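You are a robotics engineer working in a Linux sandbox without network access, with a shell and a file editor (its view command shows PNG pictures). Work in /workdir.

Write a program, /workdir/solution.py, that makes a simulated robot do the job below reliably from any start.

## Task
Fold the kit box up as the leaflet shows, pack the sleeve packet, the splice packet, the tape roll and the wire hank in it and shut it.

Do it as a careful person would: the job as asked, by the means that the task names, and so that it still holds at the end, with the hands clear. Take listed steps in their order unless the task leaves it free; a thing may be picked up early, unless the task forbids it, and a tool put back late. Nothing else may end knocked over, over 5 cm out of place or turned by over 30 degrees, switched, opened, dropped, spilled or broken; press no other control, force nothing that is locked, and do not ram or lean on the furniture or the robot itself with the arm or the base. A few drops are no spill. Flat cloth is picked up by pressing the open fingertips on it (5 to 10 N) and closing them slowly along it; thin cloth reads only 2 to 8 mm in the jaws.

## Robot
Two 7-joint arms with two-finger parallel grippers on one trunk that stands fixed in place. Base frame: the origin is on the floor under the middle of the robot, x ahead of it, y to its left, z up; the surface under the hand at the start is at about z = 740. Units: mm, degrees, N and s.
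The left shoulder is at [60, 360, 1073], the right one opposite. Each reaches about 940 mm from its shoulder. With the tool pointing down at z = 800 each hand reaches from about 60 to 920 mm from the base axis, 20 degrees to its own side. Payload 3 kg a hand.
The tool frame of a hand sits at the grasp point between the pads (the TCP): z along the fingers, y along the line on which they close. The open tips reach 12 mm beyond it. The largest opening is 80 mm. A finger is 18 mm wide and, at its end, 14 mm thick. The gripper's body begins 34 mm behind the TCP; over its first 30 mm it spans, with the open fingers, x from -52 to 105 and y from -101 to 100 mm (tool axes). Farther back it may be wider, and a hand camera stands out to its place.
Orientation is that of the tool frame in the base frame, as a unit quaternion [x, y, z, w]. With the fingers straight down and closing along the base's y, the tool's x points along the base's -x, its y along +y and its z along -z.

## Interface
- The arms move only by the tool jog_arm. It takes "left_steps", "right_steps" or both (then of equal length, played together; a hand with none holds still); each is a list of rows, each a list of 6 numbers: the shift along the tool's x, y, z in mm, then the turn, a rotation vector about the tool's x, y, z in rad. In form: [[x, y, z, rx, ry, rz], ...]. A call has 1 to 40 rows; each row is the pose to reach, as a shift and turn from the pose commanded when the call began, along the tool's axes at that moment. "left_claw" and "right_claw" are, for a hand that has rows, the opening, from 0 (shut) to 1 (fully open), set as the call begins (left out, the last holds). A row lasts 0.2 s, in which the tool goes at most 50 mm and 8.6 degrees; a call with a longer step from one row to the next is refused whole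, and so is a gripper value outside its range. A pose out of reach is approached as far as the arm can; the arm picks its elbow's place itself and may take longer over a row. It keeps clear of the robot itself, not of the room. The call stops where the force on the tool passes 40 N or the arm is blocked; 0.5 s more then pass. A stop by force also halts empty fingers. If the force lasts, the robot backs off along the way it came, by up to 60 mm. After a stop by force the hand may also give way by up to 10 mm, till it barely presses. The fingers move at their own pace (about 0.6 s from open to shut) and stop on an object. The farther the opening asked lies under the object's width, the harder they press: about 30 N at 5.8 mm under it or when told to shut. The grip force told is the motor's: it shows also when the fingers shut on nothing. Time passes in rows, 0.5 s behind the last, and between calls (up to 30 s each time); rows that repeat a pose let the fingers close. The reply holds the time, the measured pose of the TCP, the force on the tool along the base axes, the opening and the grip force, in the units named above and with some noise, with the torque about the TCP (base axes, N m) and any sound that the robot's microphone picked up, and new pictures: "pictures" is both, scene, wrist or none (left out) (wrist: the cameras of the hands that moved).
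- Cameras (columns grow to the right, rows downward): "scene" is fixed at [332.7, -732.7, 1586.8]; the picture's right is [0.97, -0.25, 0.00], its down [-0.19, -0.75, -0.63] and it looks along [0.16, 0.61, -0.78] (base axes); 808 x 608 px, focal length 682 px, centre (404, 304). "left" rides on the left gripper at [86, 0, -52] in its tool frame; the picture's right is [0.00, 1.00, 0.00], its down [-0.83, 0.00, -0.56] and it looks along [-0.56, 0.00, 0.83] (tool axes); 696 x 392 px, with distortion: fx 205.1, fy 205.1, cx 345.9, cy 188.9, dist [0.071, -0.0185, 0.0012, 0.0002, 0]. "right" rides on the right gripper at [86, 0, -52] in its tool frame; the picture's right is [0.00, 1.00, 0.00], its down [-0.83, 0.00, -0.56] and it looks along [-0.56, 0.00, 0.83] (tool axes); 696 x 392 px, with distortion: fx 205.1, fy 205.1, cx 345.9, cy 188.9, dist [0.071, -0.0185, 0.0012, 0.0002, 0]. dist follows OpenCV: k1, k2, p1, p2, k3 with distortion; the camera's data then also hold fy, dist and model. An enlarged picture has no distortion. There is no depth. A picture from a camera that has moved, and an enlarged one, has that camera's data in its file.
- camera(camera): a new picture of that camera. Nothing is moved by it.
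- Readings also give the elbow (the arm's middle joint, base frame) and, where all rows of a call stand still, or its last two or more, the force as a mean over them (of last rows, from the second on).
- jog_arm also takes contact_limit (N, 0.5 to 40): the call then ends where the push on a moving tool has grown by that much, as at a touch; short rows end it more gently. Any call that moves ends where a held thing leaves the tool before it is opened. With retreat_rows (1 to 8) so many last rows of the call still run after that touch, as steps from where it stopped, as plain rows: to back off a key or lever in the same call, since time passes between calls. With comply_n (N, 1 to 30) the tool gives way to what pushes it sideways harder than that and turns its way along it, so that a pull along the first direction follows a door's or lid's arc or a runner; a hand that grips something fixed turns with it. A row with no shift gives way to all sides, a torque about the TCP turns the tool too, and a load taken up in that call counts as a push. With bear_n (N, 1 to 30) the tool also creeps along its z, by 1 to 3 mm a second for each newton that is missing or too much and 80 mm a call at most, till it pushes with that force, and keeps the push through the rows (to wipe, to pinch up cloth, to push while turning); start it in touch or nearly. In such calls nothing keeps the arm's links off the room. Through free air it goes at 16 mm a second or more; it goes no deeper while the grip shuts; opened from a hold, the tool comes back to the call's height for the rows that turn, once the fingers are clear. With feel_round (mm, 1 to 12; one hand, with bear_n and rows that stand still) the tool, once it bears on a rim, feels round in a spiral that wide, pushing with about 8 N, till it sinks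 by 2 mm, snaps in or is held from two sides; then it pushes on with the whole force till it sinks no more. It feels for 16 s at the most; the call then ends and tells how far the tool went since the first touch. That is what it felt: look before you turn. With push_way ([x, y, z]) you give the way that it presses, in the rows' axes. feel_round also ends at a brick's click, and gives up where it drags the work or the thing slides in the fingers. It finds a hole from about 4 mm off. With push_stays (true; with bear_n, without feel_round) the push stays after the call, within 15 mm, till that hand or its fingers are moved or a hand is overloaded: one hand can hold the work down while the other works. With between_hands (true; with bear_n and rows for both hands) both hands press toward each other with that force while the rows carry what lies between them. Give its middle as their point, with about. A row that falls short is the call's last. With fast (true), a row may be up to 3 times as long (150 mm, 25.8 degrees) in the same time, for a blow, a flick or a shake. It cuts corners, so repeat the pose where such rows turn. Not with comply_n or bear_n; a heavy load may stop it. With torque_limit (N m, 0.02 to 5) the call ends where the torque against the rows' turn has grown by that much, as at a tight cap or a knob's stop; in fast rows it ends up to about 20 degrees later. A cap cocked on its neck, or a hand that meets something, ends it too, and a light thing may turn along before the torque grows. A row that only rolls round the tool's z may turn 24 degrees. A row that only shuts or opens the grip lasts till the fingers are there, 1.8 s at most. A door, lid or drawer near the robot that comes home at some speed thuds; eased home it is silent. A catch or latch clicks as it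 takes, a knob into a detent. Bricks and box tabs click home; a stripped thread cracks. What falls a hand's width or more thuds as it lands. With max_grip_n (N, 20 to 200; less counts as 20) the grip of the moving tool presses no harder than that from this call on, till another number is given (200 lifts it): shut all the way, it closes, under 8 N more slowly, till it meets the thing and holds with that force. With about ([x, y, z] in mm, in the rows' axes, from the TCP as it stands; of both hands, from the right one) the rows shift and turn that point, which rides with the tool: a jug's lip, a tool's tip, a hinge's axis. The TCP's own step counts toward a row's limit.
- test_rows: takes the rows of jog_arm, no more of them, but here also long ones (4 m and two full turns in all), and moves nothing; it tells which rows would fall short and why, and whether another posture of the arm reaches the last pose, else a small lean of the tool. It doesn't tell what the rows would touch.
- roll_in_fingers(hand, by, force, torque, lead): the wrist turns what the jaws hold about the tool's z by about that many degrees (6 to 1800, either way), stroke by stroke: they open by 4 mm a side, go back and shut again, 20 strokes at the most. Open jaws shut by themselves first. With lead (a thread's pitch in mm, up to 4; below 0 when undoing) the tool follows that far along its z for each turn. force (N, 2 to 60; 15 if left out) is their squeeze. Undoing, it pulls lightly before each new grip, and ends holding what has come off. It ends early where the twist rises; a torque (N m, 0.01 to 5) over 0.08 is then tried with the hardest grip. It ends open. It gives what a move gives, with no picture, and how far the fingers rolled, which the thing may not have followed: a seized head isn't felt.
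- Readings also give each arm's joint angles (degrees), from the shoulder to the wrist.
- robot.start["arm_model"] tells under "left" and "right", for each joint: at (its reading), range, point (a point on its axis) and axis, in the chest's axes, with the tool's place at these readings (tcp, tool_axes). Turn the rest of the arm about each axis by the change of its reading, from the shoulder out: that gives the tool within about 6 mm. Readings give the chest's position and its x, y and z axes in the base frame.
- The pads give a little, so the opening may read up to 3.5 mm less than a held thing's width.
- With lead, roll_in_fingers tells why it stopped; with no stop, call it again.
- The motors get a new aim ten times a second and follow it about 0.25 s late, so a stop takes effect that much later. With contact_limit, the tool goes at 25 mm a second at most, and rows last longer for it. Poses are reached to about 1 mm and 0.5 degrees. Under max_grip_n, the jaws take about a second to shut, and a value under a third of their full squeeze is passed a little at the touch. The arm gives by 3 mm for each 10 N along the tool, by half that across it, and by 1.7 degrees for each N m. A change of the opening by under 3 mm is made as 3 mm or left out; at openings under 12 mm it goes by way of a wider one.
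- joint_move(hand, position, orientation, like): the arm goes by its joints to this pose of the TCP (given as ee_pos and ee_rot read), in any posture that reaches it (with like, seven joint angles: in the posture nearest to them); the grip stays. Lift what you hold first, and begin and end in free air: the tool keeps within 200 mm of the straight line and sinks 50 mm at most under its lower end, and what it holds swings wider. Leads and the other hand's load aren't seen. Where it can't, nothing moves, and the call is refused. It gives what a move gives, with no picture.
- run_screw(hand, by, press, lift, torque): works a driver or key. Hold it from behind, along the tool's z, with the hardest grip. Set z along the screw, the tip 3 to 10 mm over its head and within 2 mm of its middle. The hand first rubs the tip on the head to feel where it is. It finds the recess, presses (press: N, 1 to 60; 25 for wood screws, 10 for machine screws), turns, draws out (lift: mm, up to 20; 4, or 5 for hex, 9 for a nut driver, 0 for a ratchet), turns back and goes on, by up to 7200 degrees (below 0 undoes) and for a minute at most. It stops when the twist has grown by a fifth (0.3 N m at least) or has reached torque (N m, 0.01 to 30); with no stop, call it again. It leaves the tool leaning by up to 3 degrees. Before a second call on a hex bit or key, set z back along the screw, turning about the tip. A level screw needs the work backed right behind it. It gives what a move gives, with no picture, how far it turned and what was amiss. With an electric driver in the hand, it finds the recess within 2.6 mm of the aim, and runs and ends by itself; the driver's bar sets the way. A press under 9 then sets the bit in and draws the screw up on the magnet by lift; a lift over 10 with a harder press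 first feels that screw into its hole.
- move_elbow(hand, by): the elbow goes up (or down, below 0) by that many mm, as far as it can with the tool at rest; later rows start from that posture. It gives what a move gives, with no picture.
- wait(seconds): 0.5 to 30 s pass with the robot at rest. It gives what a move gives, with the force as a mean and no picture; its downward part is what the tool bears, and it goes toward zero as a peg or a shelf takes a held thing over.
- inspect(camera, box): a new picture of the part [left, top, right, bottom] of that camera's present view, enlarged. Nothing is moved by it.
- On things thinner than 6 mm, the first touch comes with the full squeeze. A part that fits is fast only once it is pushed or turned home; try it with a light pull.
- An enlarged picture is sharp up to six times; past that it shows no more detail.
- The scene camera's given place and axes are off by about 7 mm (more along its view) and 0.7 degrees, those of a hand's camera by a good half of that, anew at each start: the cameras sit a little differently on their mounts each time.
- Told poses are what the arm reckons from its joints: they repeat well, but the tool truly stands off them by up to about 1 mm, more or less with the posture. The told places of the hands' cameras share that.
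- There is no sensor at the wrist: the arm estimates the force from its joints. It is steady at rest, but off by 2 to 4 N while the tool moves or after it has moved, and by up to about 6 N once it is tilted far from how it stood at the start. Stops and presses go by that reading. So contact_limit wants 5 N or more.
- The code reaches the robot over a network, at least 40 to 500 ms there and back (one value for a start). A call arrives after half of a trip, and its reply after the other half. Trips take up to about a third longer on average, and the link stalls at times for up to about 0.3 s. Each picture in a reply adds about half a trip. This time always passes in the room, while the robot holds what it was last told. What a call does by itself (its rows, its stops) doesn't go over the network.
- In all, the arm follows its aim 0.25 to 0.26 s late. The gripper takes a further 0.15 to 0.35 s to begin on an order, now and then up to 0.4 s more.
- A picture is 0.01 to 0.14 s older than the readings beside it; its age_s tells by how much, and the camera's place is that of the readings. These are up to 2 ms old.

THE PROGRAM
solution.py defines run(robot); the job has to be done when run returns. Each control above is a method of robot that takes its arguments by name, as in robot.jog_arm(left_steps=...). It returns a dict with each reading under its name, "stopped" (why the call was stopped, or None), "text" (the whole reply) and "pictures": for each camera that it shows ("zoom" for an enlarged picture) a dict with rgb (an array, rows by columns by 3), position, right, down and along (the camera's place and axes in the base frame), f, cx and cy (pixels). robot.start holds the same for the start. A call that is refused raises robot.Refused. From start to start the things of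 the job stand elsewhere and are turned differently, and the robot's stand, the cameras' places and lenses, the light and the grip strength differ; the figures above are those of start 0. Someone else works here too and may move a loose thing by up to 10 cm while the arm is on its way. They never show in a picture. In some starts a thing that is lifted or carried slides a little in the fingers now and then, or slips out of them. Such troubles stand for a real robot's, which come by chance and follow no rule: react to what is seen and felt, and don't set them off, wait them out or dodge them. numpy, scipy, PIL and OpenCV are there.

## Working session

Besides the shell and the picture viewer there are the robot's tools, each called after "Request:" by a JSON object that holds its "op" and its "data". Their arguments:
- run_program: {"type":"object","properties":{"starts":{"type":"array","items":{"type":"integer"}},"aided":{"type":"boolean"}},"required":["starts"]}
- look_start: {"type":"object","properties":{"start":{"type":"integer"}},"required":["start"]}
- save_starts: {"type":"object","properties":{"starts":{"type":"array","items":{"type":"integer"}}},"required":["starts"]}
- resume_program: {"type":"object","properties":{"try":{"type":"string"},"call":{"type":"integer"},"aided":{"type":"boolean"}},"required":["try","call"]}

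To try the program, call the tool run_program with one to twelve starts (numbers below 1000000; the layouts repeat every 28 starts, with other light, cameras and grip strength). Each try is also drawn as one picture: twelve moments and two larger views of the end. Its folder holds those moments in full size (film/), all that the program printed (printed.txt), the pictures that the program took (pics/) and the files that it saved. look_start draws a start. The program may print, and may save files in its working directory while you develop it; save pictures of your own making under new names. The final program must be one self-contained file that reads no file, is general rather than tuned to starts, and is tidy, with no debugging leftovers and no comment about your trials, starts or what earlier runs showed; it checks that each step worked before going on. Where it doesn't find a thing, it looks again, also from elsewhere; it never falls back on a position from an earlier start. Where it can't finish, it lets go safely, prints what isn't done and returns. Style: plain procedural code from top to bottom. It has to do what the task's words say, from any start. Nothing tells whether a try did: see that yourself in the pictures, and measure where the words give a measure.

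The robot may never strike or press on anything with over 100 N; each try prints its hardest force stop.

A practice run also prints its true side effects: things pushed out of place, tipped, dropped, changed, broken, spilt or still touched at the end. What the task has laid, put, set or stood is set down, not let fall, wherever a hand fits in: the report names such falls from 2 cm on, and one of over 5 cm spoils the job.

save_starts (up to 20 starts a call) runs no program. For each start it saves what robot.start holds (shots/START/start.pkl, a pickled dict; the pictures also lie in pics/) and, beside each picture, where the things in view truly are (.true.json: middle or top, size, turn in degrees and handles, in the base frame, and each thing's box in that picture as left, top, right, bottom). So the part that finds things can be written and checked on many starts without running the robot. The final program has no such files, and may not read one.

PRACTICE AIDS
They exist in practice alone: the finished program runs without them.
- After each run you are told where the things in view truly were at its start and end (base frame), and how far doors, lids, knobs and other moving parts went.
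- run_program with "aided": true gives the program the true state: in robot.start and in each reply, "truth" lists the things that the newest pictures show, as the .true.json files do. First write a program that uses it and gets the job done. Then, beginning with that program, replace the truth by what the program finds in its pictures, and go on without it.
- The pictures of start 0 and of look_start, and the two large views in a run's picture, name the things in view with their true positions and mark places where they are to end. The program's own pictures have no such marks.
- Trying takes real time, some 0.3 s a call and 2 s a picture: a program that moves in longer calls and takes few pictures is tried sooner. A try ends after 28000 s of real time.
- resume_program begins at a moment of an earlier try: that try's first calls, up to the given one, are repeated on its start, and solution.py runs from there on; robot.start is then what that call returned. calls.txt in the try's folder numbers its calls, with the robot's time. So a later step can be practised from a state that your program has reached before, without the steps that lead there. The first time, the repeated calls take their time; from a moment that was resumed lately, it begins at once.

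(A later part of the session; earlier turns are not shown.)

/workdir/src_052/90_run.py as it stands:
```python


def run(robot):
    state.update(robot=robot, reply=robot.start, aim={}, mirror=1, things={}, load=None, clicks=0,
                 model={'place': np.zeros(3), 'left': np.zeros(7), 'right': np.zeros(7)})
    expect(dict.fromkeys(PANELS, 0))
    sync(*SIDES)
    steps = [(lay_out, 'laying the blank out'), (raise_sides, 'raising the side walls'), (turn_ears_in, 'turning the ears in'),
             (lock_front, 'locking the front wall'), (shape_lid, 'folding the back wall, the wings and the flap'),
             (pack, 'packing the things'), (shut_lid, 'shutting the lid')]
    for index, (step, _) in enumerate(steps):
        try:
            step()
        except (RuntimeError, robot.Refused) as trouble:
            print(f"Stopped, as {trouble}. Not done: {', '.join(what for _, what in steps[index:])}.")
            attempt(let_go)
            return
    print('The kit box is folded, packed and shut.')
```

```bash
cd /workdir && cat src/30_tray.py src/40_lid.py
```

```text
# ---------------------------------------------------------------- the side walls

def pad(hand, s):
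    """The lower edge of the pad on side s of a wide open hand that closes along X."""
    return 0, 40 * s * END[hand], 12


def carry_edge(hand, offset, way, newtons, poses):
    """Push against the card's edge just so hard that friction takes it up through the poses.

    Gives how far the finger has sunk past the last one."""
    way = np.array(way, float)
    point, turn = poses[0]
    move({hand: [at(point - 7 * way + [0, 0, z], turn, offset) for z in (50, 6, 6)]}, mm=20)
    trim(hand)
    zero = force(hand)
    move({hand: [at(point - 5 * way, turn, offset)]}, mm=1.5)
    push = 3.0
    for index, (point, turn) in enumerate(poses):
        for _ in range(4):
            move({hand: [at(point + push * way, turn, offset)]}, mm=2 if index < 2 else 6, deg=3)
            missing = newtons + (force(hand) - zero) @ way
            push += np.clip(0.7 * missing, -2, 4)
            if missing < (3.5 if index else 1.5):
                break
        else:
            raise RuntimeError('the edge slipped off the finger')
    return (where(hand, offset) - point) @ way


def lever(s, again):
    """Start a side's crease: one hand pins that side while the other lifts the opposite edge."""
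    lifter, pinner, apart, start, top = (BACK, FRONT, 48, 0, 30) if s == NEAR else (FRONT, BACK, 95, 2.5, 32)
    turn, offset, y = rot('y', -2.4 * s) @ across(lifter), pad(lifter, -s), 15 + END[lifter] * apart / 2
    move({lifter: [at((-s * 152, y, 50), turn, offset)], pinner: [at((s * 126, 30 - y, 50), across(pinner, 12))]}, jaws={lifter: 80, pinner: 0})
    press(pinner, s * 126, 30 - y, across(pinner, 12), 22)

    def edge(degrees, radius=236.5, drop=0):
        c, n = cos_sin(degrees)
        return np.array([s * (91.5 - radius * c), y, 0.2 + 236 * n - drop])

    carry_edge(lifter, offset, (s, 0, 0), 7 + again,
               [(edge(start + degrees, drop=236 * cos_sin(start)[1]), turn) for degrees in (0, 1.5, 5, 10, 16, 23, top)])
    down = [edge(degrees, 229) for degrees in (24, 17, 10)] + [(-s * 158, y, 38), (-s * 158, y, 90)]
    move({lifter: [at(point, turn, offset) for point in down]}, mm=10)
    ease_off(pinner)


def wall_point(s, y, degrees, lean, push=0):
    """Where a pad that leans outward must have its lower edge to hold a side wall at this angle."""
    (c, n), (lean_c, lean_n) = cos_sin(degrees), cos_sin(lean)
    if degrees < 90 - lean:
        x, z = 53.5 * c + 1.5 * n, 1.5 + 53.5 * n - 1.5 * c
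        below = min(4 + max(0, degrees - 35) / 4, 12, (z - FINGER * lean_n) / lean_c)
        x, z = x - lean_n * below - push, z - lean_c * below
    else:
        x, z = 41.5 * c + (1.5 - push) * n, 1.5 + 41.5 * n - (1.5 - push) * c
    return np.array([s * (91.5 + x), y, z])


def wall_path(s, y, lean, angles, push=0):
    return [at(wall_point(s, y, degrees, lean, push), rot('y', lean * s) @ across(FRONT), pad(FRONT, s)) for degrees in angles]


def lift_side(s, again):
    """Stand a side wall up by its edge while the other hand holds the floor down."""
    turn, offset, y = rot('y', 7 * s) @ across(FRONT), pad(FRONT, s), -42
    move({FRONT: [at((s * 152, y - 30, 70), turn, offset)], BACK: [at((-14 * s, 45, 70), across(BACK, 14))]})
    hold_down(BACK, -14 * s, 45, 22)
    sunk = carry_edge(FRONT, offset, (-s, 0, 0), 10 + again,
                      [(wall_point(s, y, degrees, 7) - [0, 0, 0.7 * (again > 0)], turn) for degrees in (6, 11, 17, 24, 32, 42)])
    move({FRONT: wall_path(s, y, 7, (52, 62, 72, 82, 90), sunk + 2)}, mm=6)
    move({FRONT: wall_path(s, y, 7, (80, 65, 50, 40)) + wall_path(s, y, 7, [40], -12) + [at((s * 148, y, 75), turn, offset)]}, mm=12)
    ease_off(BACK)


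def bend_side(s, again):
    """Bend a side wall far past upright and hold it there, so that it springs back to about upright."""
    turn, offset, y = rot('y', 15 * s) @ across(FRONT), pad(FRONT, s), 55
    hold_down(BACK, 0, 175, 22)
    move({FRONT: [at((s * 145, y, 85), turn, offset)] + wall_path(s, y, 15, [40], -10)}, mm=25)
    move({FRONT: wall_path(s, y, 15, (45, 58, 72, 85, 98, 110, 120, 130, 142 - 2.5 * s + 4 * again), 2)}, mm=6)
    wait(10)
    move({FRONT: wall_path(s, y, 15, (125, 110, 95, 80, 65, 55))}, mm=10)
    move({FRONT: wall_path(s, y, 15, [55], -8) + [at((s * 130, y, 80), turn, offset)]}, mm=15)
    ease_off(BACK)


def raise_sides():
    for action, least, order in ((lever, 5, (NEAR, FAR)), (lift_side, 32, (NEAR, FAR)), (bend_side, 82, (FAR, NEAR))):
        for s in order:
            fold_until(('side', s), least, action)


# ---------------------------------------------------------------- the ears

def twist_ear(s, e, again):
    """Pinch an ear and turn it far past square about its crease."""
    hand, holder = (FRONT, BACK) if e == END[FRONT] else (BACK, FRONT)
    start, top = np.clip(fold(('ear', s, e)), 0, 90), 150 - 2 * s + 3 * again
    flip = 180 if (hand, s) == (BACK, NEAR) else 0

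    def pose(degrees, z=34):
        c, n = cos_sin(degrees)
        return at((s * (92.5 - 45 * n), e * (93.2 + 45 * c), z), rot('z', s * e * (degrees - 90) + flip) @ DOWN)

    hold_down(holder, 0, -e * 175, 18)
    move({hand: [pose(max(start, 20), 110), pose(start, 80)]}, jaws={hand: 50})
    move({hand: [pose(start)]}, mm=20)
    pinch(hand, 0.8, 6, 20)
    move({hand: [pose(degrees) for degrees in np.linspace(start, top, 11)]}, deg=8)
    wait(6)
    move({hand: [pose(degrees) for degrees in (135, 120, 105, 90)]})
    move({hand: still(hand, 4) + [pose(90, 80)]}, mm=15, jaws={hand: 30})
    ease_off(holder)


def turn_ears_in():
    for e in END.values():
        for s in (FAR, NEAR):
            fold_until(('ear', s, e), 81, twist_ear)


# ---------------------------------------------------------------- the front wall

def leading(opening):
    """The lower edge of the pad on the lid's side, of a hand that closes along Y."""
    return 0, opening / 2, 12


def trailing(opening):
    return 0, -opening / 2, 12


KNUCKLE = leading(50 + 2 * FINGER)


def strip_point(degrees, radius):
    """A point under the strip of front wall and inner wall, were it to stay straight."""
    c, n = cos_sin(degrees)
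    return np.array([0, -96.6 - radius * c - 1.5 * n, 0.2 + radius * n - min(degrees / 20, 1) * 1.5 * c])


def strip_path(*steps):
    return [at(strip_point(degrees, radius), along(-lean), KNUCKLE) for degrees, radius, lean in steps]


def lift_front():
    """Bend the strip up by its edge, so far that a finger fits under it afterwards."""
    move({FRONT: [at((0, -216, 70), DOWN, KNUCKLE)]}, jaws={FRONT: 50})
    sunk = carry_edge(FRONT, KNUCKLE, (0, 1, 0), 5.5, [(strip_point(degrees, radius), along(-lean)) for degrees, radius, lean
                                                       in ((0, 112, 0), (3, 112, 3), (9, 112, 11), (17, 111, 21))])
    move({FRONT: strip_path((28, 108.5 - sunk, 33), (40, 108 - sunk, 35), (50, 107 - sunk, 28), (60, 106 - sunk, 20))}, mm=6)
    move({FRONT: strip_path((45, 110, 30), (30, 112, 25), (17, 116, 15), (8, 116, 8))}, mm=10)


def roll_front():
    """Stand the front wall up and lay the inner wall over the ears, ending with the wall between the jaws."""
    shift, turn = panel_frames()['inner wall']
    edge_height = (shift + turn @ [0, -208.5, 0])[2] - TABLE
    if fold('wall top') + fold('inner wall') > 50:
        behind = [(-150, 90, 45), (-145, 38, 45), (-122, 42, 42), (-110, 47, 35), (-100, 50, 25)]
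        move({FRONT: [at((0, -150, 130), along(-30), trailing(50))]}, jaws={FRONT: 50})
        move({FRONT: [at((0, y, z), along(-lean), trailing(50)) for y, z, lean in behind]}, mm=8)
    else:
        if edge_height < 24:
            lift_front()
        else:
            move({FRONT: [at((0, -235, 110), DOWN, KNUCKLE)] + strip_path((8, 135, 8))}, mm=25, jaws={FRONT: 50})
        move({FRONT: strip_path((8, 113, 8), (14, 106, 15), (25, 100, 26), (38, 98, 33), (50, 98, 35), (60, 98, 35),
                                (70, 98, 30), (80, 98, 25), (90, 97, 20))}, mm=8)
        move({FRONT: [at(rot('x', -degrees) @ [0, -1.5, radius] + [0, -96.6, 54.5], along(-lean), KNUCKLE)
                      for degrees, radius, lean in ((22, 45, 15), (45, 46, 10), (60, 48, 10), (75, 52, 10))]}, mm=6)
    move({FRONT: [at((0, -99, 53), along(-10), trailing(50))]}, mm=3)
    for z, lean, opening in ((50, 8, 46), (46, 4, 44), (40, 0, 42), (28, 0, 36), (20, 0, 28), (16, 0, 19)):
        move({FRONT: [at((0, -97.5 - 0.06 * z, z), along(-lean), trailing(opening))] * 2}, mm=4, jaws={FRONT: opening})
        if force(FRONT)[2] > 27:
            raise RuntimeError('the inner wall is caught on the ears')


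def snap_tabs():
    """Squeeze the inner wall against the front wall, then draw it down so that its tabs sink into the floor."""
    for _ in range(4):
        width = reading(FRONT, 'gripper_width')
        move({FRONT: [at((0, width - 98.1, 16), along(8), leading(width + 10))] * 3}, mm=4, jaws={FRONT: width + 10}, max_grip_n=200)
        move({FRONT: [at((0, width - 98.1, 16), along(8), leading(width + 5))] * 4}, mm=4, jaws={FRONT: 0})
        check_hold(FRONT, 5, 40)
        if reading(FRONT, 'gripper_width') < 14:
            break
    for y in (-98.4, -101):
        move({FRONT: [at((0, y, 17), along(3), leading(24))] * 3}, mm=3, jaws={FRONT: 24})
        move({FRONT: [at((0, y, 7), along(3), leading(24))] * 2}, mm=2)
        if 'click' in state['reply']['text']:
            break
        move({FRONT: [at((0, y + 12, z), along(3), leading(24)) for z in (12, 17)]}, mm=6)
    move({FRONT: [at((0, -83, z), along(3), leading(24)) for z in (17, 75)]}, mm=10)


def grip_tray():
    """Pinch the double front wall. It is this thin only when the tabs are home."""
    move({FRONT: [at((0, -93.3, z), DOWN) for z in (90, 34)]}, mm=25, jaws={FRONT: 40})
    pinch(FRONT, 6, 11.5)


def fold_front():
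    hold_down(BACK, 0, 175, 21)
    roll_front()
    snap_tabs()
    ease_off(BACK)


def lock_front():
    for _ in range(5):
        attempt(fold_front)
        look({'front wall': range(90, -1, -15), 'wall top': (82, 55, 25, 10, 0), 'inner wall': (98, 40, 15, 0)},
             {('side', NEAR): [87], ('side', FAR): [87]})
        if fold('front wall') > 80 and fold('wall top') + fold('inner wall') > 110 and attempt(grip_tray):
            expect({'front wall': 90, 'wall top': 82, 'inner wall': 98})
            for s in (NEAR, FAR):
                expect({('side', s): 89.5, ('ear', s, END[FRONT]): 90})
            return
    raise RuntimeError('the front wall does not stay locked')


# ---------------------------------------------------------------- the back wall, the wings and the flap

def lid_point(back, lid, radius, out=0):
    """A point that far from the lid's crease and that far outside its middle plane."""
    return np.array([0, 96.6, 1.5]) + rot('x', back) @ [0, 53, 0] + rot('x', back + lid) @ [0, radius, -out]


def flap_point(back, lid, flap, radius, out=0):
    return lid_point(back, lid, 183.1) + rot('x', back + lid + flap) @ [0, radius, -out]


def lid_slope():
    return fold('back wall') + fold('lid')


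def tipped(point, turn, degrees):
    """A pose on the tray when that is tipped up about its front edge."""
    edge = np.array([0, -98.1, 0])
    return at(edge + rot('x', degrees) @ (point - edge), rot('x', degrees) @ turn)


def front_grip(tip=0):
    return tipped(np.array([0, -93.3, 34]), DOWN, tip)


def flap_grip(back, flap, radius=20, lid=0, tip=0):
    return tipped(flap_point(back, lid, flap, radius), along(90 - back - lid - flap), tip)


def move_tray(place):
    """Carry the tray by its front wall, a little off the table."""
    start, path = state['model']['place'], []
    lift(FRONT, by=TABLE + 46.5 - aim(FRONT)[0][2], mm=1.5)
    for share in np.linspace(0.25, 1, 4):
        expect({'place': start + share * (place - start)})
        path.append(raised(front_grip(), 0.5))
    move({FRONT: path}, mm=6, deg=2.5)
    lift(FRONT, by=-4.5, mm=1.5)


def raise_back():
    """Tip the tray so that the flap can be pinched in the air, and stand the back wall up by it."""
    move({BACK: [at((0, 380, 270), along(20)), flap_grip(-5, 0, 100, tip=30)]}, jaws={BACK: 76})
    move({FRONT: [front_grip(tip) for tip in (0, 10, 20, 30)]}, deg=2.5)
    move({BACK: [flap_grip(-5, 0, tip=30)]}, mm=20)
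    move({BACK: still(BACK, 1)}, jaws={BACK: 0}, max_grip_n=200)
    if reading(BACK, 'gripper_width') < 1:
        move({BACK: [flap_grip(-5, 0, 100, tip=30)]})
        move({FRONT: [front_grip(tip) for tip in (20, 10, 0)]}, deg=2.5)
        raise RuntimeError('the flap was missed')
    shares = np.arange(1, 9) / 8
    move({BACK: [flap_grip(95 * share - 5, 0, 20 + share, tip=30 - 30 * share) for share in shares],
          FRONT: [raised(front_grip(30 - 30 * share), -4 * share) for share in shares]}, mm=15)
    wait(5)
    move({BACK: [flap_grip(back, 0, 21) for back in range(80, 35, -10)]}, mm=15)
    move({BACK: still(BACK, 4) + [flap_grip(40, 0, 85)]}, mm=20, jaws={BACK: 70})


def look_at_lid():
    look({'back wall': range(0, 61, 5)}, {'lid': [0], 'flap': [0]}, *({('wing', s): range(0, 91, 10)} for s in (NEAR, FAR)),
         spots={BACK: (280, 270)})


def twist_wing(s):
    """Pinch a wing of the raised lid and turn it in past square."""
    back, lid = fold('back wall'), fold('lid')
    frame = rot('x', back + lid - 90)

    def pose(degrees):
        turn = frame @ rot('z', -s * degrees)
        return at(lid_point(back, lid, 148) + [s * 87, 0, 0] + turn @ [28 if s == FAR else -36, 0, 0],
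                  turn @ rot('y', 35 if s == FAR else -10) @ DOWN)

    clear = at(lid_point(back, lid, 267) + [s * 110, 0, 0], frame @ DOWN)
    move({BACK: [clear, backed_off(pose(0), 55)]}, jaws={BACK: 70})
    move({BACK: [pose(0)]}, mm=20)
    pinch(BACK, 0.8, 6)
    move({BACK: [pose(degrees) for degrees in np.linspace(0, 102, 8)]})
    wait(3)
    move({BACK: [pose(degrees) for degrees in (85, 70, 58)]})
    move({BACK: still(BACK, 4) + [backed_off(pose(58), 55), clear]}, mm=20, jaws={BACK: 30})


def fold_flap():
    """Pinch the flap and lay the lid down by it, so that the flap turns in past square."""
    back, lid = fold('back wall'), fold('lid')
    move({BACK: [flap_grip(back, 0, 100, lid)]}, jaws={BACK: 70})
    move({BACK: [flap_grip(back, 0, 20, lid)]}, mm=20)
    pinch(BACK, 0.8, 6)
    move({BACK: [flap_grip(back + share * (1 - back), 100 * share, 20, lid - share * lid) for share in np.linspace(0, 1, 8)]}, mm=12)
    move({FRONT: still(FRONT, 4) + [at((0, -93, 100), DOWN)]}, mm=15, jaws={FRONT: 40})
    hold_lid_down()
    move({BACK: [flap_grip(1, flap) for flap in (85, 70, 58)]})
    move({BACK: still(BACK, 4) + [flap_grip(1, 58, 80)]}, mm=15, jaws={BACK: 30})
    leave_lid()


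def hold_lid_down():
    move({FRONT: [at((0, y, z), across(FRONT, 12)) for y, z in ((60, 130), (168, 100))]}, jaws={FRONT: 80})
    hold_down(FRONT, 0, 168, 24, lean=12)


def leave_lid():
    move({FRONT: [at((0, y, z), across(FRONT, 12)) for y, z in ((168, 10), (160, 30))]}, mm=8)
    move({FRONT: [at((0, 120, 110), across(FRONT, 12))]})


def crease_wings_and_flap():
    if reading(FRONT, 'gripper_width') > 14:
        grip_tray()
    square = work_place()
    square[0] = min(max(square[0], 480), square[0] + 45)
    move_tray(square)
    if lid_slope() < 18:
        raise_back()
    look_at_lid()
    for s in (FAR, NEAR):
        if fold(('wing', s)) < 35:
            # The wrist rolls less far one way, so the tray is turned to meet it.
            turned = s == NEAR
            if turned:
                move_tray(square + [30, 0, -20 * state['mirror']])
            twist_wing(s)
            if turned:
                move_tray(square)
            look_at_lid()
    if min(fold(('wing', s)) for s in (NEAR, FAR)) < 35:
        raise RuntimeError('a wing has not taken its fold')
    fold_flap()


def bend_wing(s, again):
    """Bend a wing far past upright and hold it there."""
    def pose(degrees, lean):
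        c, n = cos_sin(degrees)
        return at((s * (87 + 36 * c + 1.5 * n), 285, 1.5 + 36 * n - 1.5 * c), rot('y', lean * s) @ across(BACK), pad(BACK, s))

    turn = rot('y', 10 * s) @ across(BACK)
    move({BACK: [at((s * 130, 300, 85), turn, pad(BACK, s))]})
    hold_lid_down()
    move({BACK: [at((s * 130, 285, z), turn, pad(BACK, s)) for z in (75, 26)]}, mm=25)
    move({BACK: [pose(*step) for step in ((50, 10), (65, 10), (80, 10), (95, 12), (110, 15), (125, 18), (140, 18), (156 + 3 * again, 18))]}, mm=5)
    wait(5 + 3 * again)
    move({BACK: [pose(*step) for step in ((135, 18), (110, 15), (85, 10), (65, 10))] + [at((s * 110, 285, 75), turn, pad(BACK, s))]}, mm=10)
    move({BACK: [at((0, 330, 150), across(BACK))]})
    leave_lid()


LID_ANGLES = {'back wall': range(0, 91, 10), 'lid': range(0, 101, 10)}


def shape_lid():
    creases = [('wing', FAR), ('wing', NEAR), 'flap']
    for _ in range(4):
        attempt(crease_wings_and_flap)
        look(LID_ANGLES, *({name: range(0, 91, 10)} for name in creases), spots=HIGH)
        if min(map(fold, creases)) > 35 and lid_slope() < 18:
            break
    else:
        raise RuntimeError('the wings and the flap do not stay folded')
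    for s in (FAR, NEAR):
        fold_until(('wing', s), 86, bend_wing)
```

```bash
cd /workdir && cat src/50_pack.py src/60_shut.py src/90_run.py; cat tools/build.py
```

```text
# ---------------------------------------------------------------- packing

def in_tray(name):
    if name not in state['things']:
        return False
    x, y, _ = state['things'][name]
    return bool(abs(local(np.array([x, y, TABLE]), state['model']['place'])).max() < 85)


def pack_thing(name):
    side, square = pick(name)
    if square:
        pose = at((*THINGS[name]['spot'], 12.5), DOWN)
        travel(side, raised(pose, 62), 80, mm=30)
        set_down(side, name, pose)
        release(side)
        state['things'][name] = np.r_[pose[0][:2], state['model']['place'][2]]
    else:
        put_aside(side, name, state['model']['place'])
    stand_by(side)


def pack():
    for _ in range(12):
        todo = [name for name in THINGS if not in_tray(name)]
        if not todo:
            return
        for side in SIDES:
            stand_by(side)
        if not attempt(pack_thing, todo[0]):
            state['things'].pop(todo[0], None)
            for side in SIDES:
                stand_by(side)
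        views = look()
        for name in THINGS:
            find_thing(views, name)
    raise RuntimeError('the ' + ' and the '.join(todo) + ' could not be packed')


# ---------------------------------------------------------------- shutting the lid

def hold_tray():
    hold_down(FRONT, 0, -86, 14, lean=40, jaws=50, top=56)


def leave_tray():
    move({FRONT: [at((0, -90, 72), across(FRONT, 40))]}, mm=10)
    move({FRONT: [at((0, -250, 85), across(FRONT, 28))]})
    trim(FRONT)


def prop_lid():
    """Raise the flat lid by its flap, so that the back wall's crease holds it off the table again."""
    move({BACK: [at((0, 380, 130), DOWN), flap_grip(2, 58, 75)]}, jaws={BACK: 40})
    hold_tray()
    move({BACK: [flap_grip(1, 58, 24)]}, mm=15)
    pinch(BACK, 0.8, 6)
    move({BACK: [flap_grip(back, 58 - back / 6.5, 24 + back / 60) for back in range(12, 85, 12)]}, mm=15)
    wait(5)
    move({BACK: [flap_grip(back, 70 - back / 3.5, 25) for back in range(77, 30, -11)]}, mm=15)
    move({BACK: still(BACK, 4) + [flap_grip(33, 60, 90)]}, mm=15, jaws={BACK: 50})
    leave_tray()


def crease_lid():
    """Push the lid over with one finger behind its end, so that its crease takes a fold and it stays up."""
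    def pose(back, lid, off=0, radius=160):
        slope = back + lid
        return at(lid_point(back, lid, radius, 1.5 + off), along(max(105 - slope, min(40, 175 - slope))), leading(70))

    back, lid = fold('back wall'), fold('lid')
    start = pose(back, lid, 8)
    move({BACK: [at((0, 420, 280), along(30)), backed_off(start, 80)]}, jaws={BACK: 70})
    hold_tray()
    move({BACK: [start]}, mm=15)
    move({BACK: [pose(degrees, lid) for degrees in np.linspace(back, 90, 7)] + [pose(91, max(lid, degrees)) for degrees in (10, 20, 30, 38)]}, mm=12, deg=5)
    leave_tray()
    move({BACK: [pose(90, degrees) for degrees in (48, 58, 68, 78)]}, mm=10)
    wait(5)
    move({BACK: [pose(*step) for step in ((88, 68), (82, 60), (74, 54), (65, 49), (56, 44), (48, 40), (40, 36))]}, mm=12)
    move({BACK: [pose(36, 32, 15), backed_off(pose(36, 32, 15), 70)]}, mm=15)


def tuck():
    """Hold back wall and lid in the open jaws of one hand, push the flap in with the other and press the lid home."""
    def fork(back, lid, lean):
        if lean < 180 - back - lid:
            return at(lid_point(back, lid, 85.5, 1.5), along(lean), trailing(80 + 2 * FINGER))
        return at(lid_point(back, lid, 71, 1.5), along(lean), trailing(80))

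    def nudge(point):
        return at(point, across(FRONT, 28), (-9, 0, 12))

    move({BACK: [at((0, 320, 280), along(40)), at((0, 230, 118), along(50), trailing(80 + 2 * FINGER))]}, jaws={BACK: 80})
    hold_tray()
    move({BACK: [fork(*step) for step in ((40, 37, 50), (55, 38, 50), (70, 39, 50), (82, 40, 48), (90, 42, 46))]}, mm=10)
    leave_tray()
    move({BACK: [fork(*step) for step in ((90, 52, 40), (90, 63, 34), (90, 74, 27))]}, mm=5, deg=3)
    move({FRONT: [nudge(flap_point(90, 74, 45, 34, 1.5))]}, mm=15)
    move({FRONT: [nudge(flap_point(90, 74, flap, 34, 1.5)) for flap in (70, 88, 103)]}, mm=3)
    move({BACK: [fork(90, 78, 24)], FRONT: [nudge(flap_point(90, 78, 101, 32, 1.5))]}, mm=2)
    move({FRONT: [nudge((0, -100, 66)), nudge((0, -200, 100))]}, mm=10)
    move({BACK: [fork(90, 84, 18), fork(90, 92, 12)]}, mm=2, deg=2)
    wait(3)
    move({BACK: [at(where(BACK) + [0, by, by], along(12)) for by in (8, 60)]}, mm=10)


def press_lid():
    hold_down(FRONT, 0, -60, 10, jaws=50, top=55)
    ease_off(FRONT)


def shut_lid():
    for _ in range(10):
        slope = lid_slope()
        attempt(prop_lid if slope < 18 else crease_lid if slope < 68 else tuck if slope < 165 else press_lid)
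        look(LID_ANGLES, {'flap': range(90, 19, -10)}, spots=HIGH)
        if lid_slope() > 155:
            look({'back wall': [88], 'lid': range(92, 60, -2)}, {'flap': range(90, 19, -10)})
            if lid_slope() > 176 and fold('flap') > 70:
                return
    raise RuntimeError('the lid does not stay shut')


def run(robot):
    state.update(robot=robot, reply=robot.start, aim={}, mirror=1, things={}, load=None,
                 model={'place': np.zeros(3), 'left': np.zeros(7), 'right': np.zeros(7)})
    expect(dict.fromkeys(PANELS, 0))
    sync(*SIDES)
    steps = [(lay_out, 'laying the blank out'), (raise_sides, 'raising the side walls'), (turn_ears_in, 'turning the ears in'),
             (lock_front, 'locking the front wall'), (shape_lid, 'folding the back wall, the wings and the flap'),
             (pack, 'packing the things'), (shut_lid, 'shutting the lid')]
    for index, (step, _) in enumerate(steps):
        try:
            step()
        except (RuntimeError, robot.Refused) as trouble:
            print(f"Stopped, as {trouble}. Not done: {', '.join(what for _, what in steps[index:])}.")
            let_go()
            return
    print('The kit box is folded, packed and shut.')
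"""build.py final | build.py dev [TO] | build.py resume RUN CKPT [TO] [code]"""
import sys,glob,base64,zlib,os
src=''.join(open(f).read() for f in sorted(glob.glob('/workdir/src/*.py'))); a=sys.argv[1:]
if a[0]!='final':
    fr,to,st,call,code='lay_out','shut_lid','',0,''
    if a[0]=='resume':
        d=glob.glob('/workdir/runs/%s*'%a[1])[0]; f=sorted(glob.glob(d+('/c%04d_*.pkl'%int(a[2]) if a[2].isdigit() else '/c[0-9]*_%s.pkl'%a[2])))[-1 if a[2].isdigit() else 0]; call=int(os.path.basename(f)[1:5]); fr=os.path.basename(f)[6:-4]
        st=base64.b64encode(zlib.compress(open(f,'rb').read())).decode(); print('resume',os.path.basename(d),call); a=a[2:]
        if len(a)>2: code=a[2]
    elif len(a)>2: code=a[2]
    if len(a)>1: to=a[1]
    src+='\n_FROM,_TO,_STATE,_CALL,_CODE=%r\n'%((fr,to,st,call,code),)+open('/workdir/dev/hook.py').read()
open('/workdir/solution.py','w').write(src); compile(src,'s','exec')
```

```bash
cd /workdir && sed -n 118,200p src/00_base.py; sed -n 1,45p src/10_see.py; cat dev/hook.py; cat tools/sm.py; cat tools/ed.py
```

```text
            place, turn = poses[side][-1]
            for share in np.arange(1, count + 1) / count:
                poses[side].append((place + turn @ leg[:3] * share, turn @ Rotation.from_rotvec(leg[3:] * share).as_matrix()))
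    return {side: path[1:] for side, path in poses.items()}


def move(paths, mm=40, deg=8, jaws=None, **options):
    """Take the hands through their poses. Tells whether a touch that was asked for ended the move."""
    todo = in_rows({side_of(hand): path for hand, path in paths.items()}, mm, deg)
    options.update({side_of(hand) + '_claw': float(width) / 80 for hand, width in (jaws or {}).items()})
    while any(todo.values()):
        steps = {side + '_steps': [row(aim(side), pose).tolist() for pose in path[:40]] for side, path in todo.items()}
        reply = state['reply'] = state['robot'].jog_arm(**steps, **options)
        stopped = reply['stopped']
        if stopped and 'left the tool' in stopped:
            sync(*todo)
            done = int((re.findall(r'row (\d+)', stopped) or [40])[0])
            todo = in_rows({side: path[min(done, len(path)) - 1:] for side, path in todo.items()}, mm, deg)
            continue
        if stopped:
            sync(*(SIDES if 'measured' in stopped else todo))
            if 'contact_limit' in options:
                return True
            raise RuntimeError('a move was stopped: ' + stopped)
        for side, path in todo.items():
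            state['aim'][side] = last = path[:40][-1]
            if any(key.startswith(side) and 'out of reach' in key for key in reply):
                sync(side)
                if np.linalg.norm(aim(side)[0] - last[0]) > 20:
                    raise RuntimeError(f'the {side} arm does not reach its pose')
        todo = {side: path[40:] for side, path in todo.items()}
        if any(todo.values()):
            todo = in_rows(todo, mm, deg)
    return False


def still(hand, rows=2):
    return [aim(hand)] * rows


def lift(*hands, by=80, mm=40):
    move({hand: [raised(aim(hand), by)] for hand in hands}, mm=mm)


def wait(seconds):
    state['reply'] = state['robot'].wait(seconds=seconds)


def press(hand, x, y, turn, newtons, top=3):
    """Set the fingertips on the card and lean on it."""
    z = top + 9 * abs(turn[2, 0])
    move({hand: [at((x, y, z + 3.5), turn)] * 2}, mm=15)
    trim(hand)
    zero = force(hand)[2]
    z -= 0.2 * newtons
    for _ in range(5):
        move({hand: [at((x, y, z), turn)]}, mm=1)
        missing = newtons - (force(hand)[2] - zero)
        if missing < 2.5:
            return
        z -= min(4, 0.35 * missing)
    raise RuntimeError('the fingers found nothing to hold down')


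def hold_down(hand, x, y, newtons, lean=14, jaws=80, top=3):
    move({hand: [at((x, y, top + 67), across(hand, lean))]}, jaws={hand: jaws})
    press(hand, x, y, across(hand, lean), newtons, top)


def ease_off(hand):
    lift(hand, by=15, mm=5)
    lift(hand)


def pinch(hand, least, most, newtons=200):
    """Shut the jaws and make sure that they hold something of the right thickness."""
    move({hand: still(hand, 1)}, jaws={hand: 0}, max_grip_n=newtons)
    check_hold(hand, least, most)


def check_hold(hand, least, most):
    if not least < reading(hand, 'gripper_width') < most:
        raise RuntimeError(f'the {side_of(hand)} jaws do not hold what they should')


# ---------------------------------------------------------------- pictures

def view_of(side, picture):
    """A hand camera's picture without distortion, sorted into colours."""
    lens = np.array([[picture['f'], 0, picture['cx']], [0, picture.get('fy', picture['f']), picture['cy']], [0, 0, 1.0]])
    rgb = cv2.undistort(picture['rgb'].astype(np.float32), lens, np.array(picture.get('dist', np.zeros(5)), float))
    red, green, blue = cv2.split(cv2.GaussianBlur(rgb, (0, 0), 0.7) + 8)
    a, b = np.log(red / green), np.log(blue / green)
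    return dict(side=side, lens=lens, position=np.array(picture['position'], float),
                axes=np.array([picture['right'], picture['down'], picture['along']], float).T,
                warm=rgb[..., 0] - rgb[..., 1], light=green, vivid=-a - b,
                table=(a < -0.07) & (b < 0.03),
                card=(a > 0.05) & (b < -0.07) & (a + b > -0.4) & (a + b < 0.2) & (red > 35),
                white=(abs(a) < 0.1) & (abs(b) < 0.12) & (a - b < 0.15) & (green > 85),
                red=(a > 0.3) & (a + b > 0.25) & (red > 45),
                yellow=(a > -0.08) & (a + b < -0.5) & (red > 45),
                blue=(b > 0.2) & (b - a > 0.5) & (blue > 40))


def snapshot(hand):
    side = side_of(hand)
    return view_of(side, state['robot'].camera(camera=side)['pictures'][side])


def camera_of(view):
    """The camera's place and axes, corrected for how it sits on its mount."""
    mount = state['model'][view['side']]
    return view['position'] + view['axes'] @ mount[:3], view['axes'] @ cv2.Rodrigues(np.radians(mount[3:6]))[0]


def project(view, points):
    """Pixels of points of the base frame, and which of them lie before the camera."""
    position, axes = camera_of(view)
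    local = (points - position) @ axes
    return (local / np.maximum(local[..., 2:], 15) @ view['lens'].T)[..., :2], local[..., 2] > 15


def on_table(view, pixels, height):
    position, axes = camera_of(view)
    rays = np.c_[pixels, np.ones(len(pixels))] @ np.linalg.inv(view['lens']).T @ axes.T
    return position + rays * (TABLE + height - position[2]) / np.minimum(rays[:, 2:], -0.01)



# ================= development hooks (not part of the final program)
import pickle as _pk, traceback as _tb, time as _tm
_D=dict(calls=0,truth={},n=0,log=[],seen={},t=0,depth=0)
_NAMES={'Ls':'left side','Rs':'right side','Lf':'left front ear','Rf':'right front ear','Lb':'left back ear','Rb':'right back ear','F':'front wall','T':'wall top','I':'inner wall','B':'back wall','L':'lid','Lw':'left lid wing','Rw':'right lid wing','Fl':'lid flap'}
def log(*a):
    with open('log.txt','a') as f: print('%3d %4.0f'%(_D['calls'],_D['t']),*a,file=f)
def truth_line():
    T=_D['truth']; o=[]
    for k,v in _NAMES.items():
        t=T.get('kit box '+v)
        if t and abs(t['now']-_D['seen'].get(k,0))>=1: _D['seen'][k]=t['now']; o.append('%s=%.0f'%(k,t['now']))
    t=T.get('kit box')
    if t and 'model' in state:
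        d=np.array([*t['centre'][:2],wrap(t['yaw'],180)])-state['model']['place']
        o.append('d[%.0f %.0f %.0f]'%tuple(d)+(' tilt%.0f'%t['tilt'] if t.get('tilt',0)>1 else ''))
    return ' '.join(o)
def hand_line(*hs):
    return ' '.join('|%s %s F%s w%.1f'%(h[0],where(h).round(1).tolist(),force(h).round().astype(int).tolist(),reading(h,'gripper_width')) for h in hs).replace(', ',' ')
class _Spy:
    def __init__(s,r): s.r=r; s.start=r.start; s.Refused=r.Refused
    def __getattr__(s,name):
        def call(**k):
            _D['calls']+=1; r=getattr(s.r,name)(**k); _D['t']=r.get('time_s',_D['t'])
            for t in r.get('truth') or []: _D['truth'][t['name']]=t
            if r.get('stopped'): log('  STOP',r['stopped'].replace('the force on the tool ','')[11:62])
            for key in r:
                if 'out of reach' in key: log('  SHORT',key[:5],r[key])
            for l in r['text'].split('\n'):
                if l.startswith('heard'): log('  SOUND',l[:80])
            if name=='camera':
                _D['n']+=1; p=dict(r['pictures'][k['camera']]); p['rgb']=cv2.imencode('.png',p['rgb'][...,::-1])[1]
                _pk.dump(dict(side=k['camera'],picture=p,truth=r.get('truth'),state={a:b for a,b in state.items() if a not in('robot','reply','bin')}),open('v%04d.pkl'%_D['calls'],'wb'))
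            elif 'left_ee_pos' in r and 'model' in state:
                old=state.get('reply'); state['reply']=r
                with open('trace.txt','a') as f: print(_D['calls'],'%.0f'%_D['t'],[x.name for x in _tb.extract_stack() if x.name not in('call','move','wrapped','lift','wait')][-1],truth_trace(),hand_line(FRONT,BACK),file=f)
                with open('joints.txt','a') as f: print(_D['calls'],*[_short(np.array(r[h+k])) for h in SIDES for k in('_joint angles','_elbow')],file=f)
                state['reply']=old
            return r
        return call
def truth_trace():
    keep=_D['seen']; _D['seen']=_D.setdefault('seen2',{}); o=truth_line(); _D['seen']=keep; return o
def _short(a): return str(np.round(a).astype(int).tolist()).replace(',','') if isinstance(a,np.ndarray) else str(a) if isinstance(a,(str,int)) else '%.1f'%a if isinstance(a,float) else ''
def _wrap(name,after=None,ckpt=False):
    f=globals().get(name)
    if not f: return
    def wrapped(*a,**k):
        if ckpt: _D['step']=name; _ckpt(name)
        try: r=f(*a,**k)
        except Exception as e:
            if not getattr(e,'told',0): log('  FAIL',name,*map(_short,a),repr(e)[:140],truth_line(),hand_line(FRONT,BACK)); e.told=1
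            raise
        log(name,*map(_short,a),after(r,*a,**k) if after else '',truth_line()); return r
    globals()[name]=wrapped
def _ckpt(name):
    s={a:b for a,b in state.items() if a not in('robot','reply')}
    _pk.dump(s,open('c%04d_%s.pkl'%(_D['calls'],name),'wb'))
def _thing(r,views,name):
    t=_D['truth'].get(name); p=state['things'].get(name)
    return 'MISS' if not r else _short(p)+(' err'+_short(np.array([*(t['centre'][:2]-p[:2]),wrap(t['yaw']-p[2],180)*(name!='tape roll')])) if t else '')
def _look(r,*scans,**k): c,t=overlap(r); return ' '.join('%s:%.0f'%(n[:6] if isinstance(n,str) else n[0]+''.join('%+d'%i for i in n[1:]),fold(n)) for s in scans for n in s)+' n%d %.1f%%'%(_D.get('agree',0),100*t/c)
_fit=fit_box
def fit_box(*a,**k): _D['agree']=_fit(*a,**k); return _D['agree']
_STEPS=['lay_out','raise_sides','turn_ears_in','lock_front','shape_lid','pack','shut_lid']
_wrap('find_thing',_thing); _wrap('look',_look); _wrap('choose_grasp',lambda r,*a:str(r and np.round(r).tolist()))
_wrap('survey',lambda r:'%s edge %s ends %s leaf %s'%(_short(state['model']['place']),state['edge'],_short(np.array(state['ends'])),_short(np.array(state['leaflet']))))
_wrap('calibrate',lambda r:'%s %s %s n%d'%(*[state['model'][k].round(1).tolist() for k in('place','left','right')],_D['agree']))
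for _n in 'carry_blank pick put_aside let_go lever lift_side bend_side twist_ear lift_front roll_front snap_tabs raise_back twist_wing fold_flap bend_wing pack_thing prop_lid crease_lid tuck press_lid'.split(): _wrap(_n)
_wrap('grip_tray',lambda r:'w%.1f'%reading(FRONT,'gripper_width'))
for _n in _STEPS: _wrap(_n,ckpt=True)
_att=attempt
def attempt(*a): _ckpt(_D.get('step','lay_out')); return _att(*a)
_run=run
def run(robot):
    robot=_Spy(robot)
    for t in robot.start.get('truth') or []: _D['truth'][t['name']]=t
    todo=_STEPS[_STEPS.index(_FROM):_STEPS.index(_TO)+1]
    for n in _STEPS:
        if n not in todo: globals()[n]=lambda:None
    if not _STATE:
        if _CODE: globals()['lay_out']=lambda:exec(_CODE,globals())
        return _run(robot)
    import base64,zlib
    state.update(_pk.loads(zlib.decompress(base64.b64decode(_STATE))),robot=robot); _D['calls']=_CALL
    state['reply']=robot.wait(seconds=.5)
    if _CODE: return exec(_CODE,globals())
    for n in todo: globals()[n]()
"""sm.py RUN: one-paragraph summary of each try's log"""
import sys,glob,re
for d in sorted(glob.glob('/workdir/runs/%s*'%sys.argv[1])):
    o=[]
    for l in open(d+'/log.txt'):
        w=l.split(); c,n=w[0],w[2]; rest=' '.join(w[3:]); m=re.search(r'd\[(\S+) (\S+) (\S+)\]',rest)
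        big=m and (max(abs(float(m[1])),abs(float(m[2])))>(3 if n=='look' else 7) or abs(float(m[3]))>(1 if n=='look' else 3))
        if m and not big: rest=rest.replace(m[0],'').strip()
        if n=='FAIL': o.append('\n  !!%s %s\n  '%(c,rest.replace('RuntimeError','')[:210]))
        elif n in('STOP','SHORT','SOUND'):
            if 'changed by' not in rest: o.append('<%s %s %s>'%(c,n,rest[:60]))
        elif n=='look':
            if big or float(re.search(r'([\d.]+)%',rest)[1])>2.5: o.append('(%s look %s)'%(c,rest))
        elif n=='survey': o.append(rest)
        elif n=='calibrate': o.append('cal '+rest[:rest.index(']')+1])
        elif n in('lay_out','raise_sides','turn_ears_in','lock_front','shape_lid','pack','shut_lid'): o.append('#%s'%c+(' DONE t'+w[1] if n=='shut_lid' else ''))
        elif n in('pick','put_aside','carry_blank','pack_thing'): o.append(n[:4]+' '+''.join(x[:3] for x in w[3:] if x in('tape','splice','sleeve','wire'))+(m[0] if big else ''))
        elif n not in('find_thing','choose_grasp','let_go'): o.append(''.join(x[0] for x in n.split('_'))+':'+re.sub(r'\b(Lw|Rw|B|L|Fl)=-?[012]\b ?','',re.sub(r'^(-?\d ?)+','',rest)).strip())
    print(d[14:],'; '.join(o))
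def sub(f,a,b):
    f='/workdir/'+f; s=open(f).read(); assert s.count(a)==1,(f,a,s.count(a)); open(f,'w').write(s.replace(a,b))
def func(f,name,new):
    """replace a top-level function"""
    import re
    f='/workdir/'+f; s=open(f).read(); i=s.index('def %s('%name); m=re.search(r'\n\n\n',s[i:]); j=i+m.start()+1 if m else len(s)
    open(f,'w').write(s[:i]+new.strip('\n')+'\n'+s[j:] if new else s[:i]+s[j+2:])
```

```bash
cd /workdir && ls runs | tail -8; cat runs/054*/printed.txt | head -60; head -c 1500 runs/052*/joints.txt
```

```text
049_start10
050_start12
050_start3
051_start10
052_start10
053_start12
053_start3
054_start19
The kit box is folded, packed and shut.head: cannot open 'runs/052*/joints.txt' for reading: No such file or directory
```

```bash
cd /workdir && cat runs/054*/log.txt | cut -c1-220 | tail -40; ls dev; tail -c 2500 solution.py | head -5; grep -n "_FROM,_TO" solution.py | cut -c1-3000
```

```text
  6    6 find_thing  tape roll [722 310 31] err[-1 -1 0] d[4 -3 -0]
  6    6 find_thing  splice packet [518 -344 105] err[5 -2 -1] d[4 -3 -0]
  6    6 find_thing  sleeve packet [478 -483 109] err[6 6 0] d[4 -3 -0]
  6    6 find_thing  wire hank [705 445 94] err[-1 -1 0] d[4 -3 -0]
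  6    6 survey [587 -18 29] edge 400.0 ends [-625 630] leaf [850 -50 9] d[4 -3 -0]
 14   26 carry_blank [555 -80 0]  d[2 0 0]
 17   29 look  n169 0.2% d[-0 6 -0]
 17   29 start [27 15 0 126 0 39 -63] [204 286 1357] [40 11 -23 134 7 36 -78] [183 -299 1369]
 29   43 default x450 [-10, 5, 'every row is in reach', -35] [31 29 13 129 19 14 -67] [243 228 1309] [52 -1 -37 167 -21 7 -53] [136 -341 1390]
 41   57 default x560 [-10, 5, 35, -40] [29 38 8 110 16 25 -69] [282 224 1270] [57 14 -36 148 24 15 -91] [180 -267 1362]
 44   64 jm [7 -4 9 126 0 58 -75] [119 340 1394] [11 -5 2 127 0 58 -78] [114 -347 1395]
 56   80 j3 0 x450 [5, 25, 'every row is in reach', -10] [22 30 20 130 6 13 -57] [259 248 1306] [14 -1 2 168 -17 7 -57] [135 -337 1390]
 68   93 j3 0 x560 [0, 20, 45, -20] [20 39 17 111 4 24 -61] [298 249 1267] [19 11 -4 149 -4 13 -71] [195 -320 1368]
 71   99 jm [-16 -4 31 126 3 58 -76] [116 332 1393] [-20 -6 31 127 4 58 -80] [111 -333 1394]
 83  115 j3 -25 x450 [30, 50, 'every row is in reach', 15] [12 33 28 129 -14 13 -42] [280 276 1299] [-15 -1 33 168 -10 7 -61] [131 -332 1391]
 95  129 j3 -25 x560 [15, 35, 45, 5] [9 42 27 110 -13 24 -50] [318 282 1257] [-10 12 22 149 -23 14 -57] [204 -354 1366]
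 97  133 elb [-5 50 41 108 -37 29 -35] [344 331 1231] [-53 26 61 144 -60 27 -32] [223 -458 1339]
109  145 elbow x450 ['every row is in reach', 'every row is in reach', 'every row is in reach', 15] [-3 39 40 127 -40 18 -24] [310 319 1279] [-77 10 85 164 -54 14 -30] [155 -403 1383]
121  159 elbow x560 [35, 'every row is in reach', 45, 15] [-5 49 41 109 -36 29 -35] [344 329 1232] [-52 25 59 145 -58 26 -32] [222 -450 1342]
hook.py
lib.py
st2.py
st3.py
st4.py
st6.py
st8.py
: r=f(*a,**k)
        except Exception as e:
            if not getattr(e,'told',0): log('  FAIL',name,*map(_short,a),repr(e)[:140],truth_line(),hand_line(FRONT,BACK)); e.told=1
            raise
        log(name,*map(_short,a),after(r,*a,**k) if after else '',truth_line()); return r
1446:_FROM,_TO,_STATE,_CALL,_CODE=('lay_out', 'lay_out', '', 0, "\nsurvey(); t=work_place(); carry_blank(t); look()\ndef J(tag): log(tag,*[_short(reading(h,k)) for h in SIDES for k in('joint angles','elbow')])\ndef room(h,pose_at):\n    r=state['robot'].test_rows(**{side_of(h)+'_steps':[row(aim(h),pose_at(y)).tolist() for y in range(-100,60,5)]})\n    m=re.findall(r'row (\\d+)',r['text']); return -105+5*int(m[0]) if m and 'other arm' in r['text'] else r['text'][:60]\ndef probe(tag):\n    for x in (450,560):\n        expect({'place':[x,-80,0]}); o=[]\n        for kp,kl,fp in (((126,62),12,lambda y:at((-110,y,125+40),rot('y',-2.4)@across(FRONT),pad(FRONT,-1))),((126,62),20,lambda y:at((-110,y,125+40),rot('y',-2.4)@across(FRONT),pad(FRONT,-1))),((-14,45),14,lambda y:at((150,y,42),rot('y',7)@across(FRONT),pad(FRONT,1))),((14,45),14,lambda y:at((-95,y,82),rot('y',-7)@across(FRONT),pad(FRONT,-1)))):\n            move({FRONT:[fp(-160)]}); move({BACK:[at((*kp,44),across(BACK,kl))]}); o.append(room(FRONT,fp))\n        J('%s x%d %s'%(tag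,x,o))\nJ('start'); probe('default')\nfor j3 in (0,-25):\n    move({h:[at((0,y,z),across(h))] for h,(y,z) in HIGH.items()})\n    for h in SIDES:\n        state['reply']=state['robot'].joint_move(hand=h,position=reading(h,'ee_pos').tolist(),orientation=reading(h,'ee_rot').tolist(),like=(reading(h,'joint angles')+np.array([1,0,-1,0,0,0,0])*(reading(h,'joint angles')[2]+j3-10)).tolist()); sync(h)\n    J('jm'); probe('j3 %d'%j3)\nfor h in SIDES: state['reply']=state['robot'].move_elbow(hand=h,by=-30)\nJ('elb'); probe('elbow')\n")
```

```bash
cd /workdir && for r in runs/053*; do echo $r; awk 'NR%8==1' $r/joints.txt | cut -c1-140; done; python tools/sm.py 053
```

```text
runs/053_start12
runs/053_start3
053_start12 [504 119 -19] edge 255.0 ends [-620 830] leaf [675 115 -7]; pick sle; put_ sle; pick wir; put_ wir; d:[447 80 0] d[35 19 -10]; d:[447 80 0] d[16 7 -4]; d:[447 80 0] d[9 3 -1]; cal [454.7, 82.2, -1.5]; #75; 
  !!91 lever -1 0 ('the edge slipped off the finger') Rs=3  tilt3 |f [-125.0 -8.2 4.7] F[-6 0 22] w0.0 |b [59.4 38.9 120.6] F[1 -1 3] w79.9
  ; l:Ls=6 Rs=11; ls:Rs=46; <147 SHORT left row 5 (row 5: the arm would meet the other arm; short b>; <148 SHORT left row 4 (row 4: the arm would meet the other arm; short b>; <149 SHORT left row 2 (row 2: the arm would meet the other arm; short b>; 
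  !!149 lift_side 1 0 ('the left arm does not reach its pose')  |f [112.2 -41.6 26.3] F[-1 1 0] w79.7 |b [-13.4 44.6 4.7] F[-5 3 23] w79.7
  ; <162 SHORT left row 5 (row 5: the arm would meet the other arm; short b>; <163 SHORT left row 4 (row 4: the arm would meet the other arm; short b>; <164 SHORT left row 2 (row 2: the arm would meet the other arm; short b>; 
  !!164 lift_side 1 1 ('the left arm does not reach its pose')  |f [111.6 -42.4 24.4] F[-1 4 1] w79.7 |b [-13.3 45.0 4.9] F[-2 3 22] w79.7
  ; <176 SHORT left row 5 (row 5: the arm would meet the other arm; short b>; <177 SHORT left row 3 (row 3: the arm would meet the other arm; short b>; 
  !!177 lift_side 1 2 ('the left arm does not reach its pose')  |f [111.9 -42.1 26.2] F[-2 2 2] w79.7 |b [-13.5 44.3 4.6] F[-4 5 22] w79.7
  ; <189 SHORT left row 5 (row 5: the arm would meet the other arm; short b>; <190 SHORT left row 5 (row 5: the arm would meet the other arm; short b>; <191 SHORT left row 2 (row 2: the arm would meet the other arm; short b>; <192 SHORT left row 2 (row 2: the arm would meet the other arm; short b>; 
  !!192 lift_side 1 3 ('the left arm does not reach its pose')  |f [111.3 -42.5 22.5] F[-1 2 2] w79.7 |b [-13.1 44.9 4.7] F[-2 3 21] w79.7
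  ; 
  !!198 raise_sides ('one side does not stay folded')  |f [-0.2 -131.2 148.8] F[-1 1 -1] w79.7 |b [-0.8 189.0 150.6] F[1 0 1] w79.5
  
053_start3 [618 -93 37] edge 405.0 ends [-675 575] leaf [865 -160 5]; pick sle; put_ sle; pick wir; put_ wir; <42 STOP row 7 (left hand): passed its limit at 40 N (the re>; 
  !!42 drag [560 -80 0] ('a move was stopped: stopped in row 7 (left hand): the force on the tool passed its limit at 40 N (the readings are from after d[28 -4 20] |f [24.1 -35.3 3.6] F[-1 1 1] w39.6 |b [-30.1 253.2 3
  ; <55 STOP row 3 (left hand): passed its limit at 40 N (the re>; 
  !!55 drag [560 -80 0] ('a move was stopped: stopped in row 3 (left hand): the force on the tool passed its limit at 40 N (the readings are from after d[11 0 11] |f [12.8 -36.3 3.3] F[-2 0 3] w39.6 |b [-16.6 256.6 3.
  ; <69 STOP row 2 (left hand): passed its limit at 40 N (the re>; 
  !!69 drag [560 -80 0] ('a move was stopped: stopped in row 2 (left hand): the force on the tool passed its limit at 40 N (the readings are from after d[5 2 6] |f [10.3 -35.4 3.3] F[-1 1 0] w39.9 |b [-15.0 257.6 3.7]
  ; <83 STOP row 1 (left hand): passed its limit at 40 N (the re>; 
  !!83 drag [560 -80 0] ('a move was stopped: stopped in row 1 (left hand): the force on the tool passed its limit at 40 N (the readings are from after d[2 1 5] |f [11.2 -35.0 3.5] F[0 0 1] w40.0 |b [-15.6 257.7 3.7] 
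  ; d:[560 -80 0]; cal [558.3, -77.7, 1.7]; #110; l:Ls=7 Rs=1; <143 SHORT right row 1 (row 1: the arm would meet the other arm; short >; 
  !!143 lever 1 0 ('the right arm does not reach its pose') Ls=21 Rs=12 B=4 Rw=1  tilt12 |f [-89.3 -33.7 64.1] F[-7 -3 1] w80.0 |b [128.3 62.6 4.3] F[-3 -1 21] w0.0
  ; <145 SHORT right row 5 (row 5: the arm would meet the other arm; short >; 
  !!145 let_go ('the right arm does not reach its pose')  tilt13 |f [-88.7 -33.3 65.5] F[-5 -2 0] w80.0 |b [128.4 62.6 4.3] F[-3 -1 21] w0.0
  ; <147 SHORT right row 5 (row 5: the arm would meet the other arm; short >; 
  !!147 let_go ('the right arm does not reach its pose')  tilt13 |f [-88.7 -33.3 65.5] F[-5 -2 0] w80.0 |b [128.4 62.6 4.3] F[-3 -1 21] w0.0
  ; <149 SHORT right row 5 (row 5: the arm would meet the other arm; short >; 
  !!149 let_go ('the right arm does not reach its pose')  tilt13 |f [-88.7 -33.3 65.5] F[-5 -2 0] w80.0 |b [128.4 62.6 4.3] F[-3 -1 21] w0.0
  awk: fatal: cannot open file `runs/053_start12/joints.txt' for reading: No such file or directory
awk: fatal: cannot open file `runs/053_start3/joints.txt' for reading: No such file or directory
```

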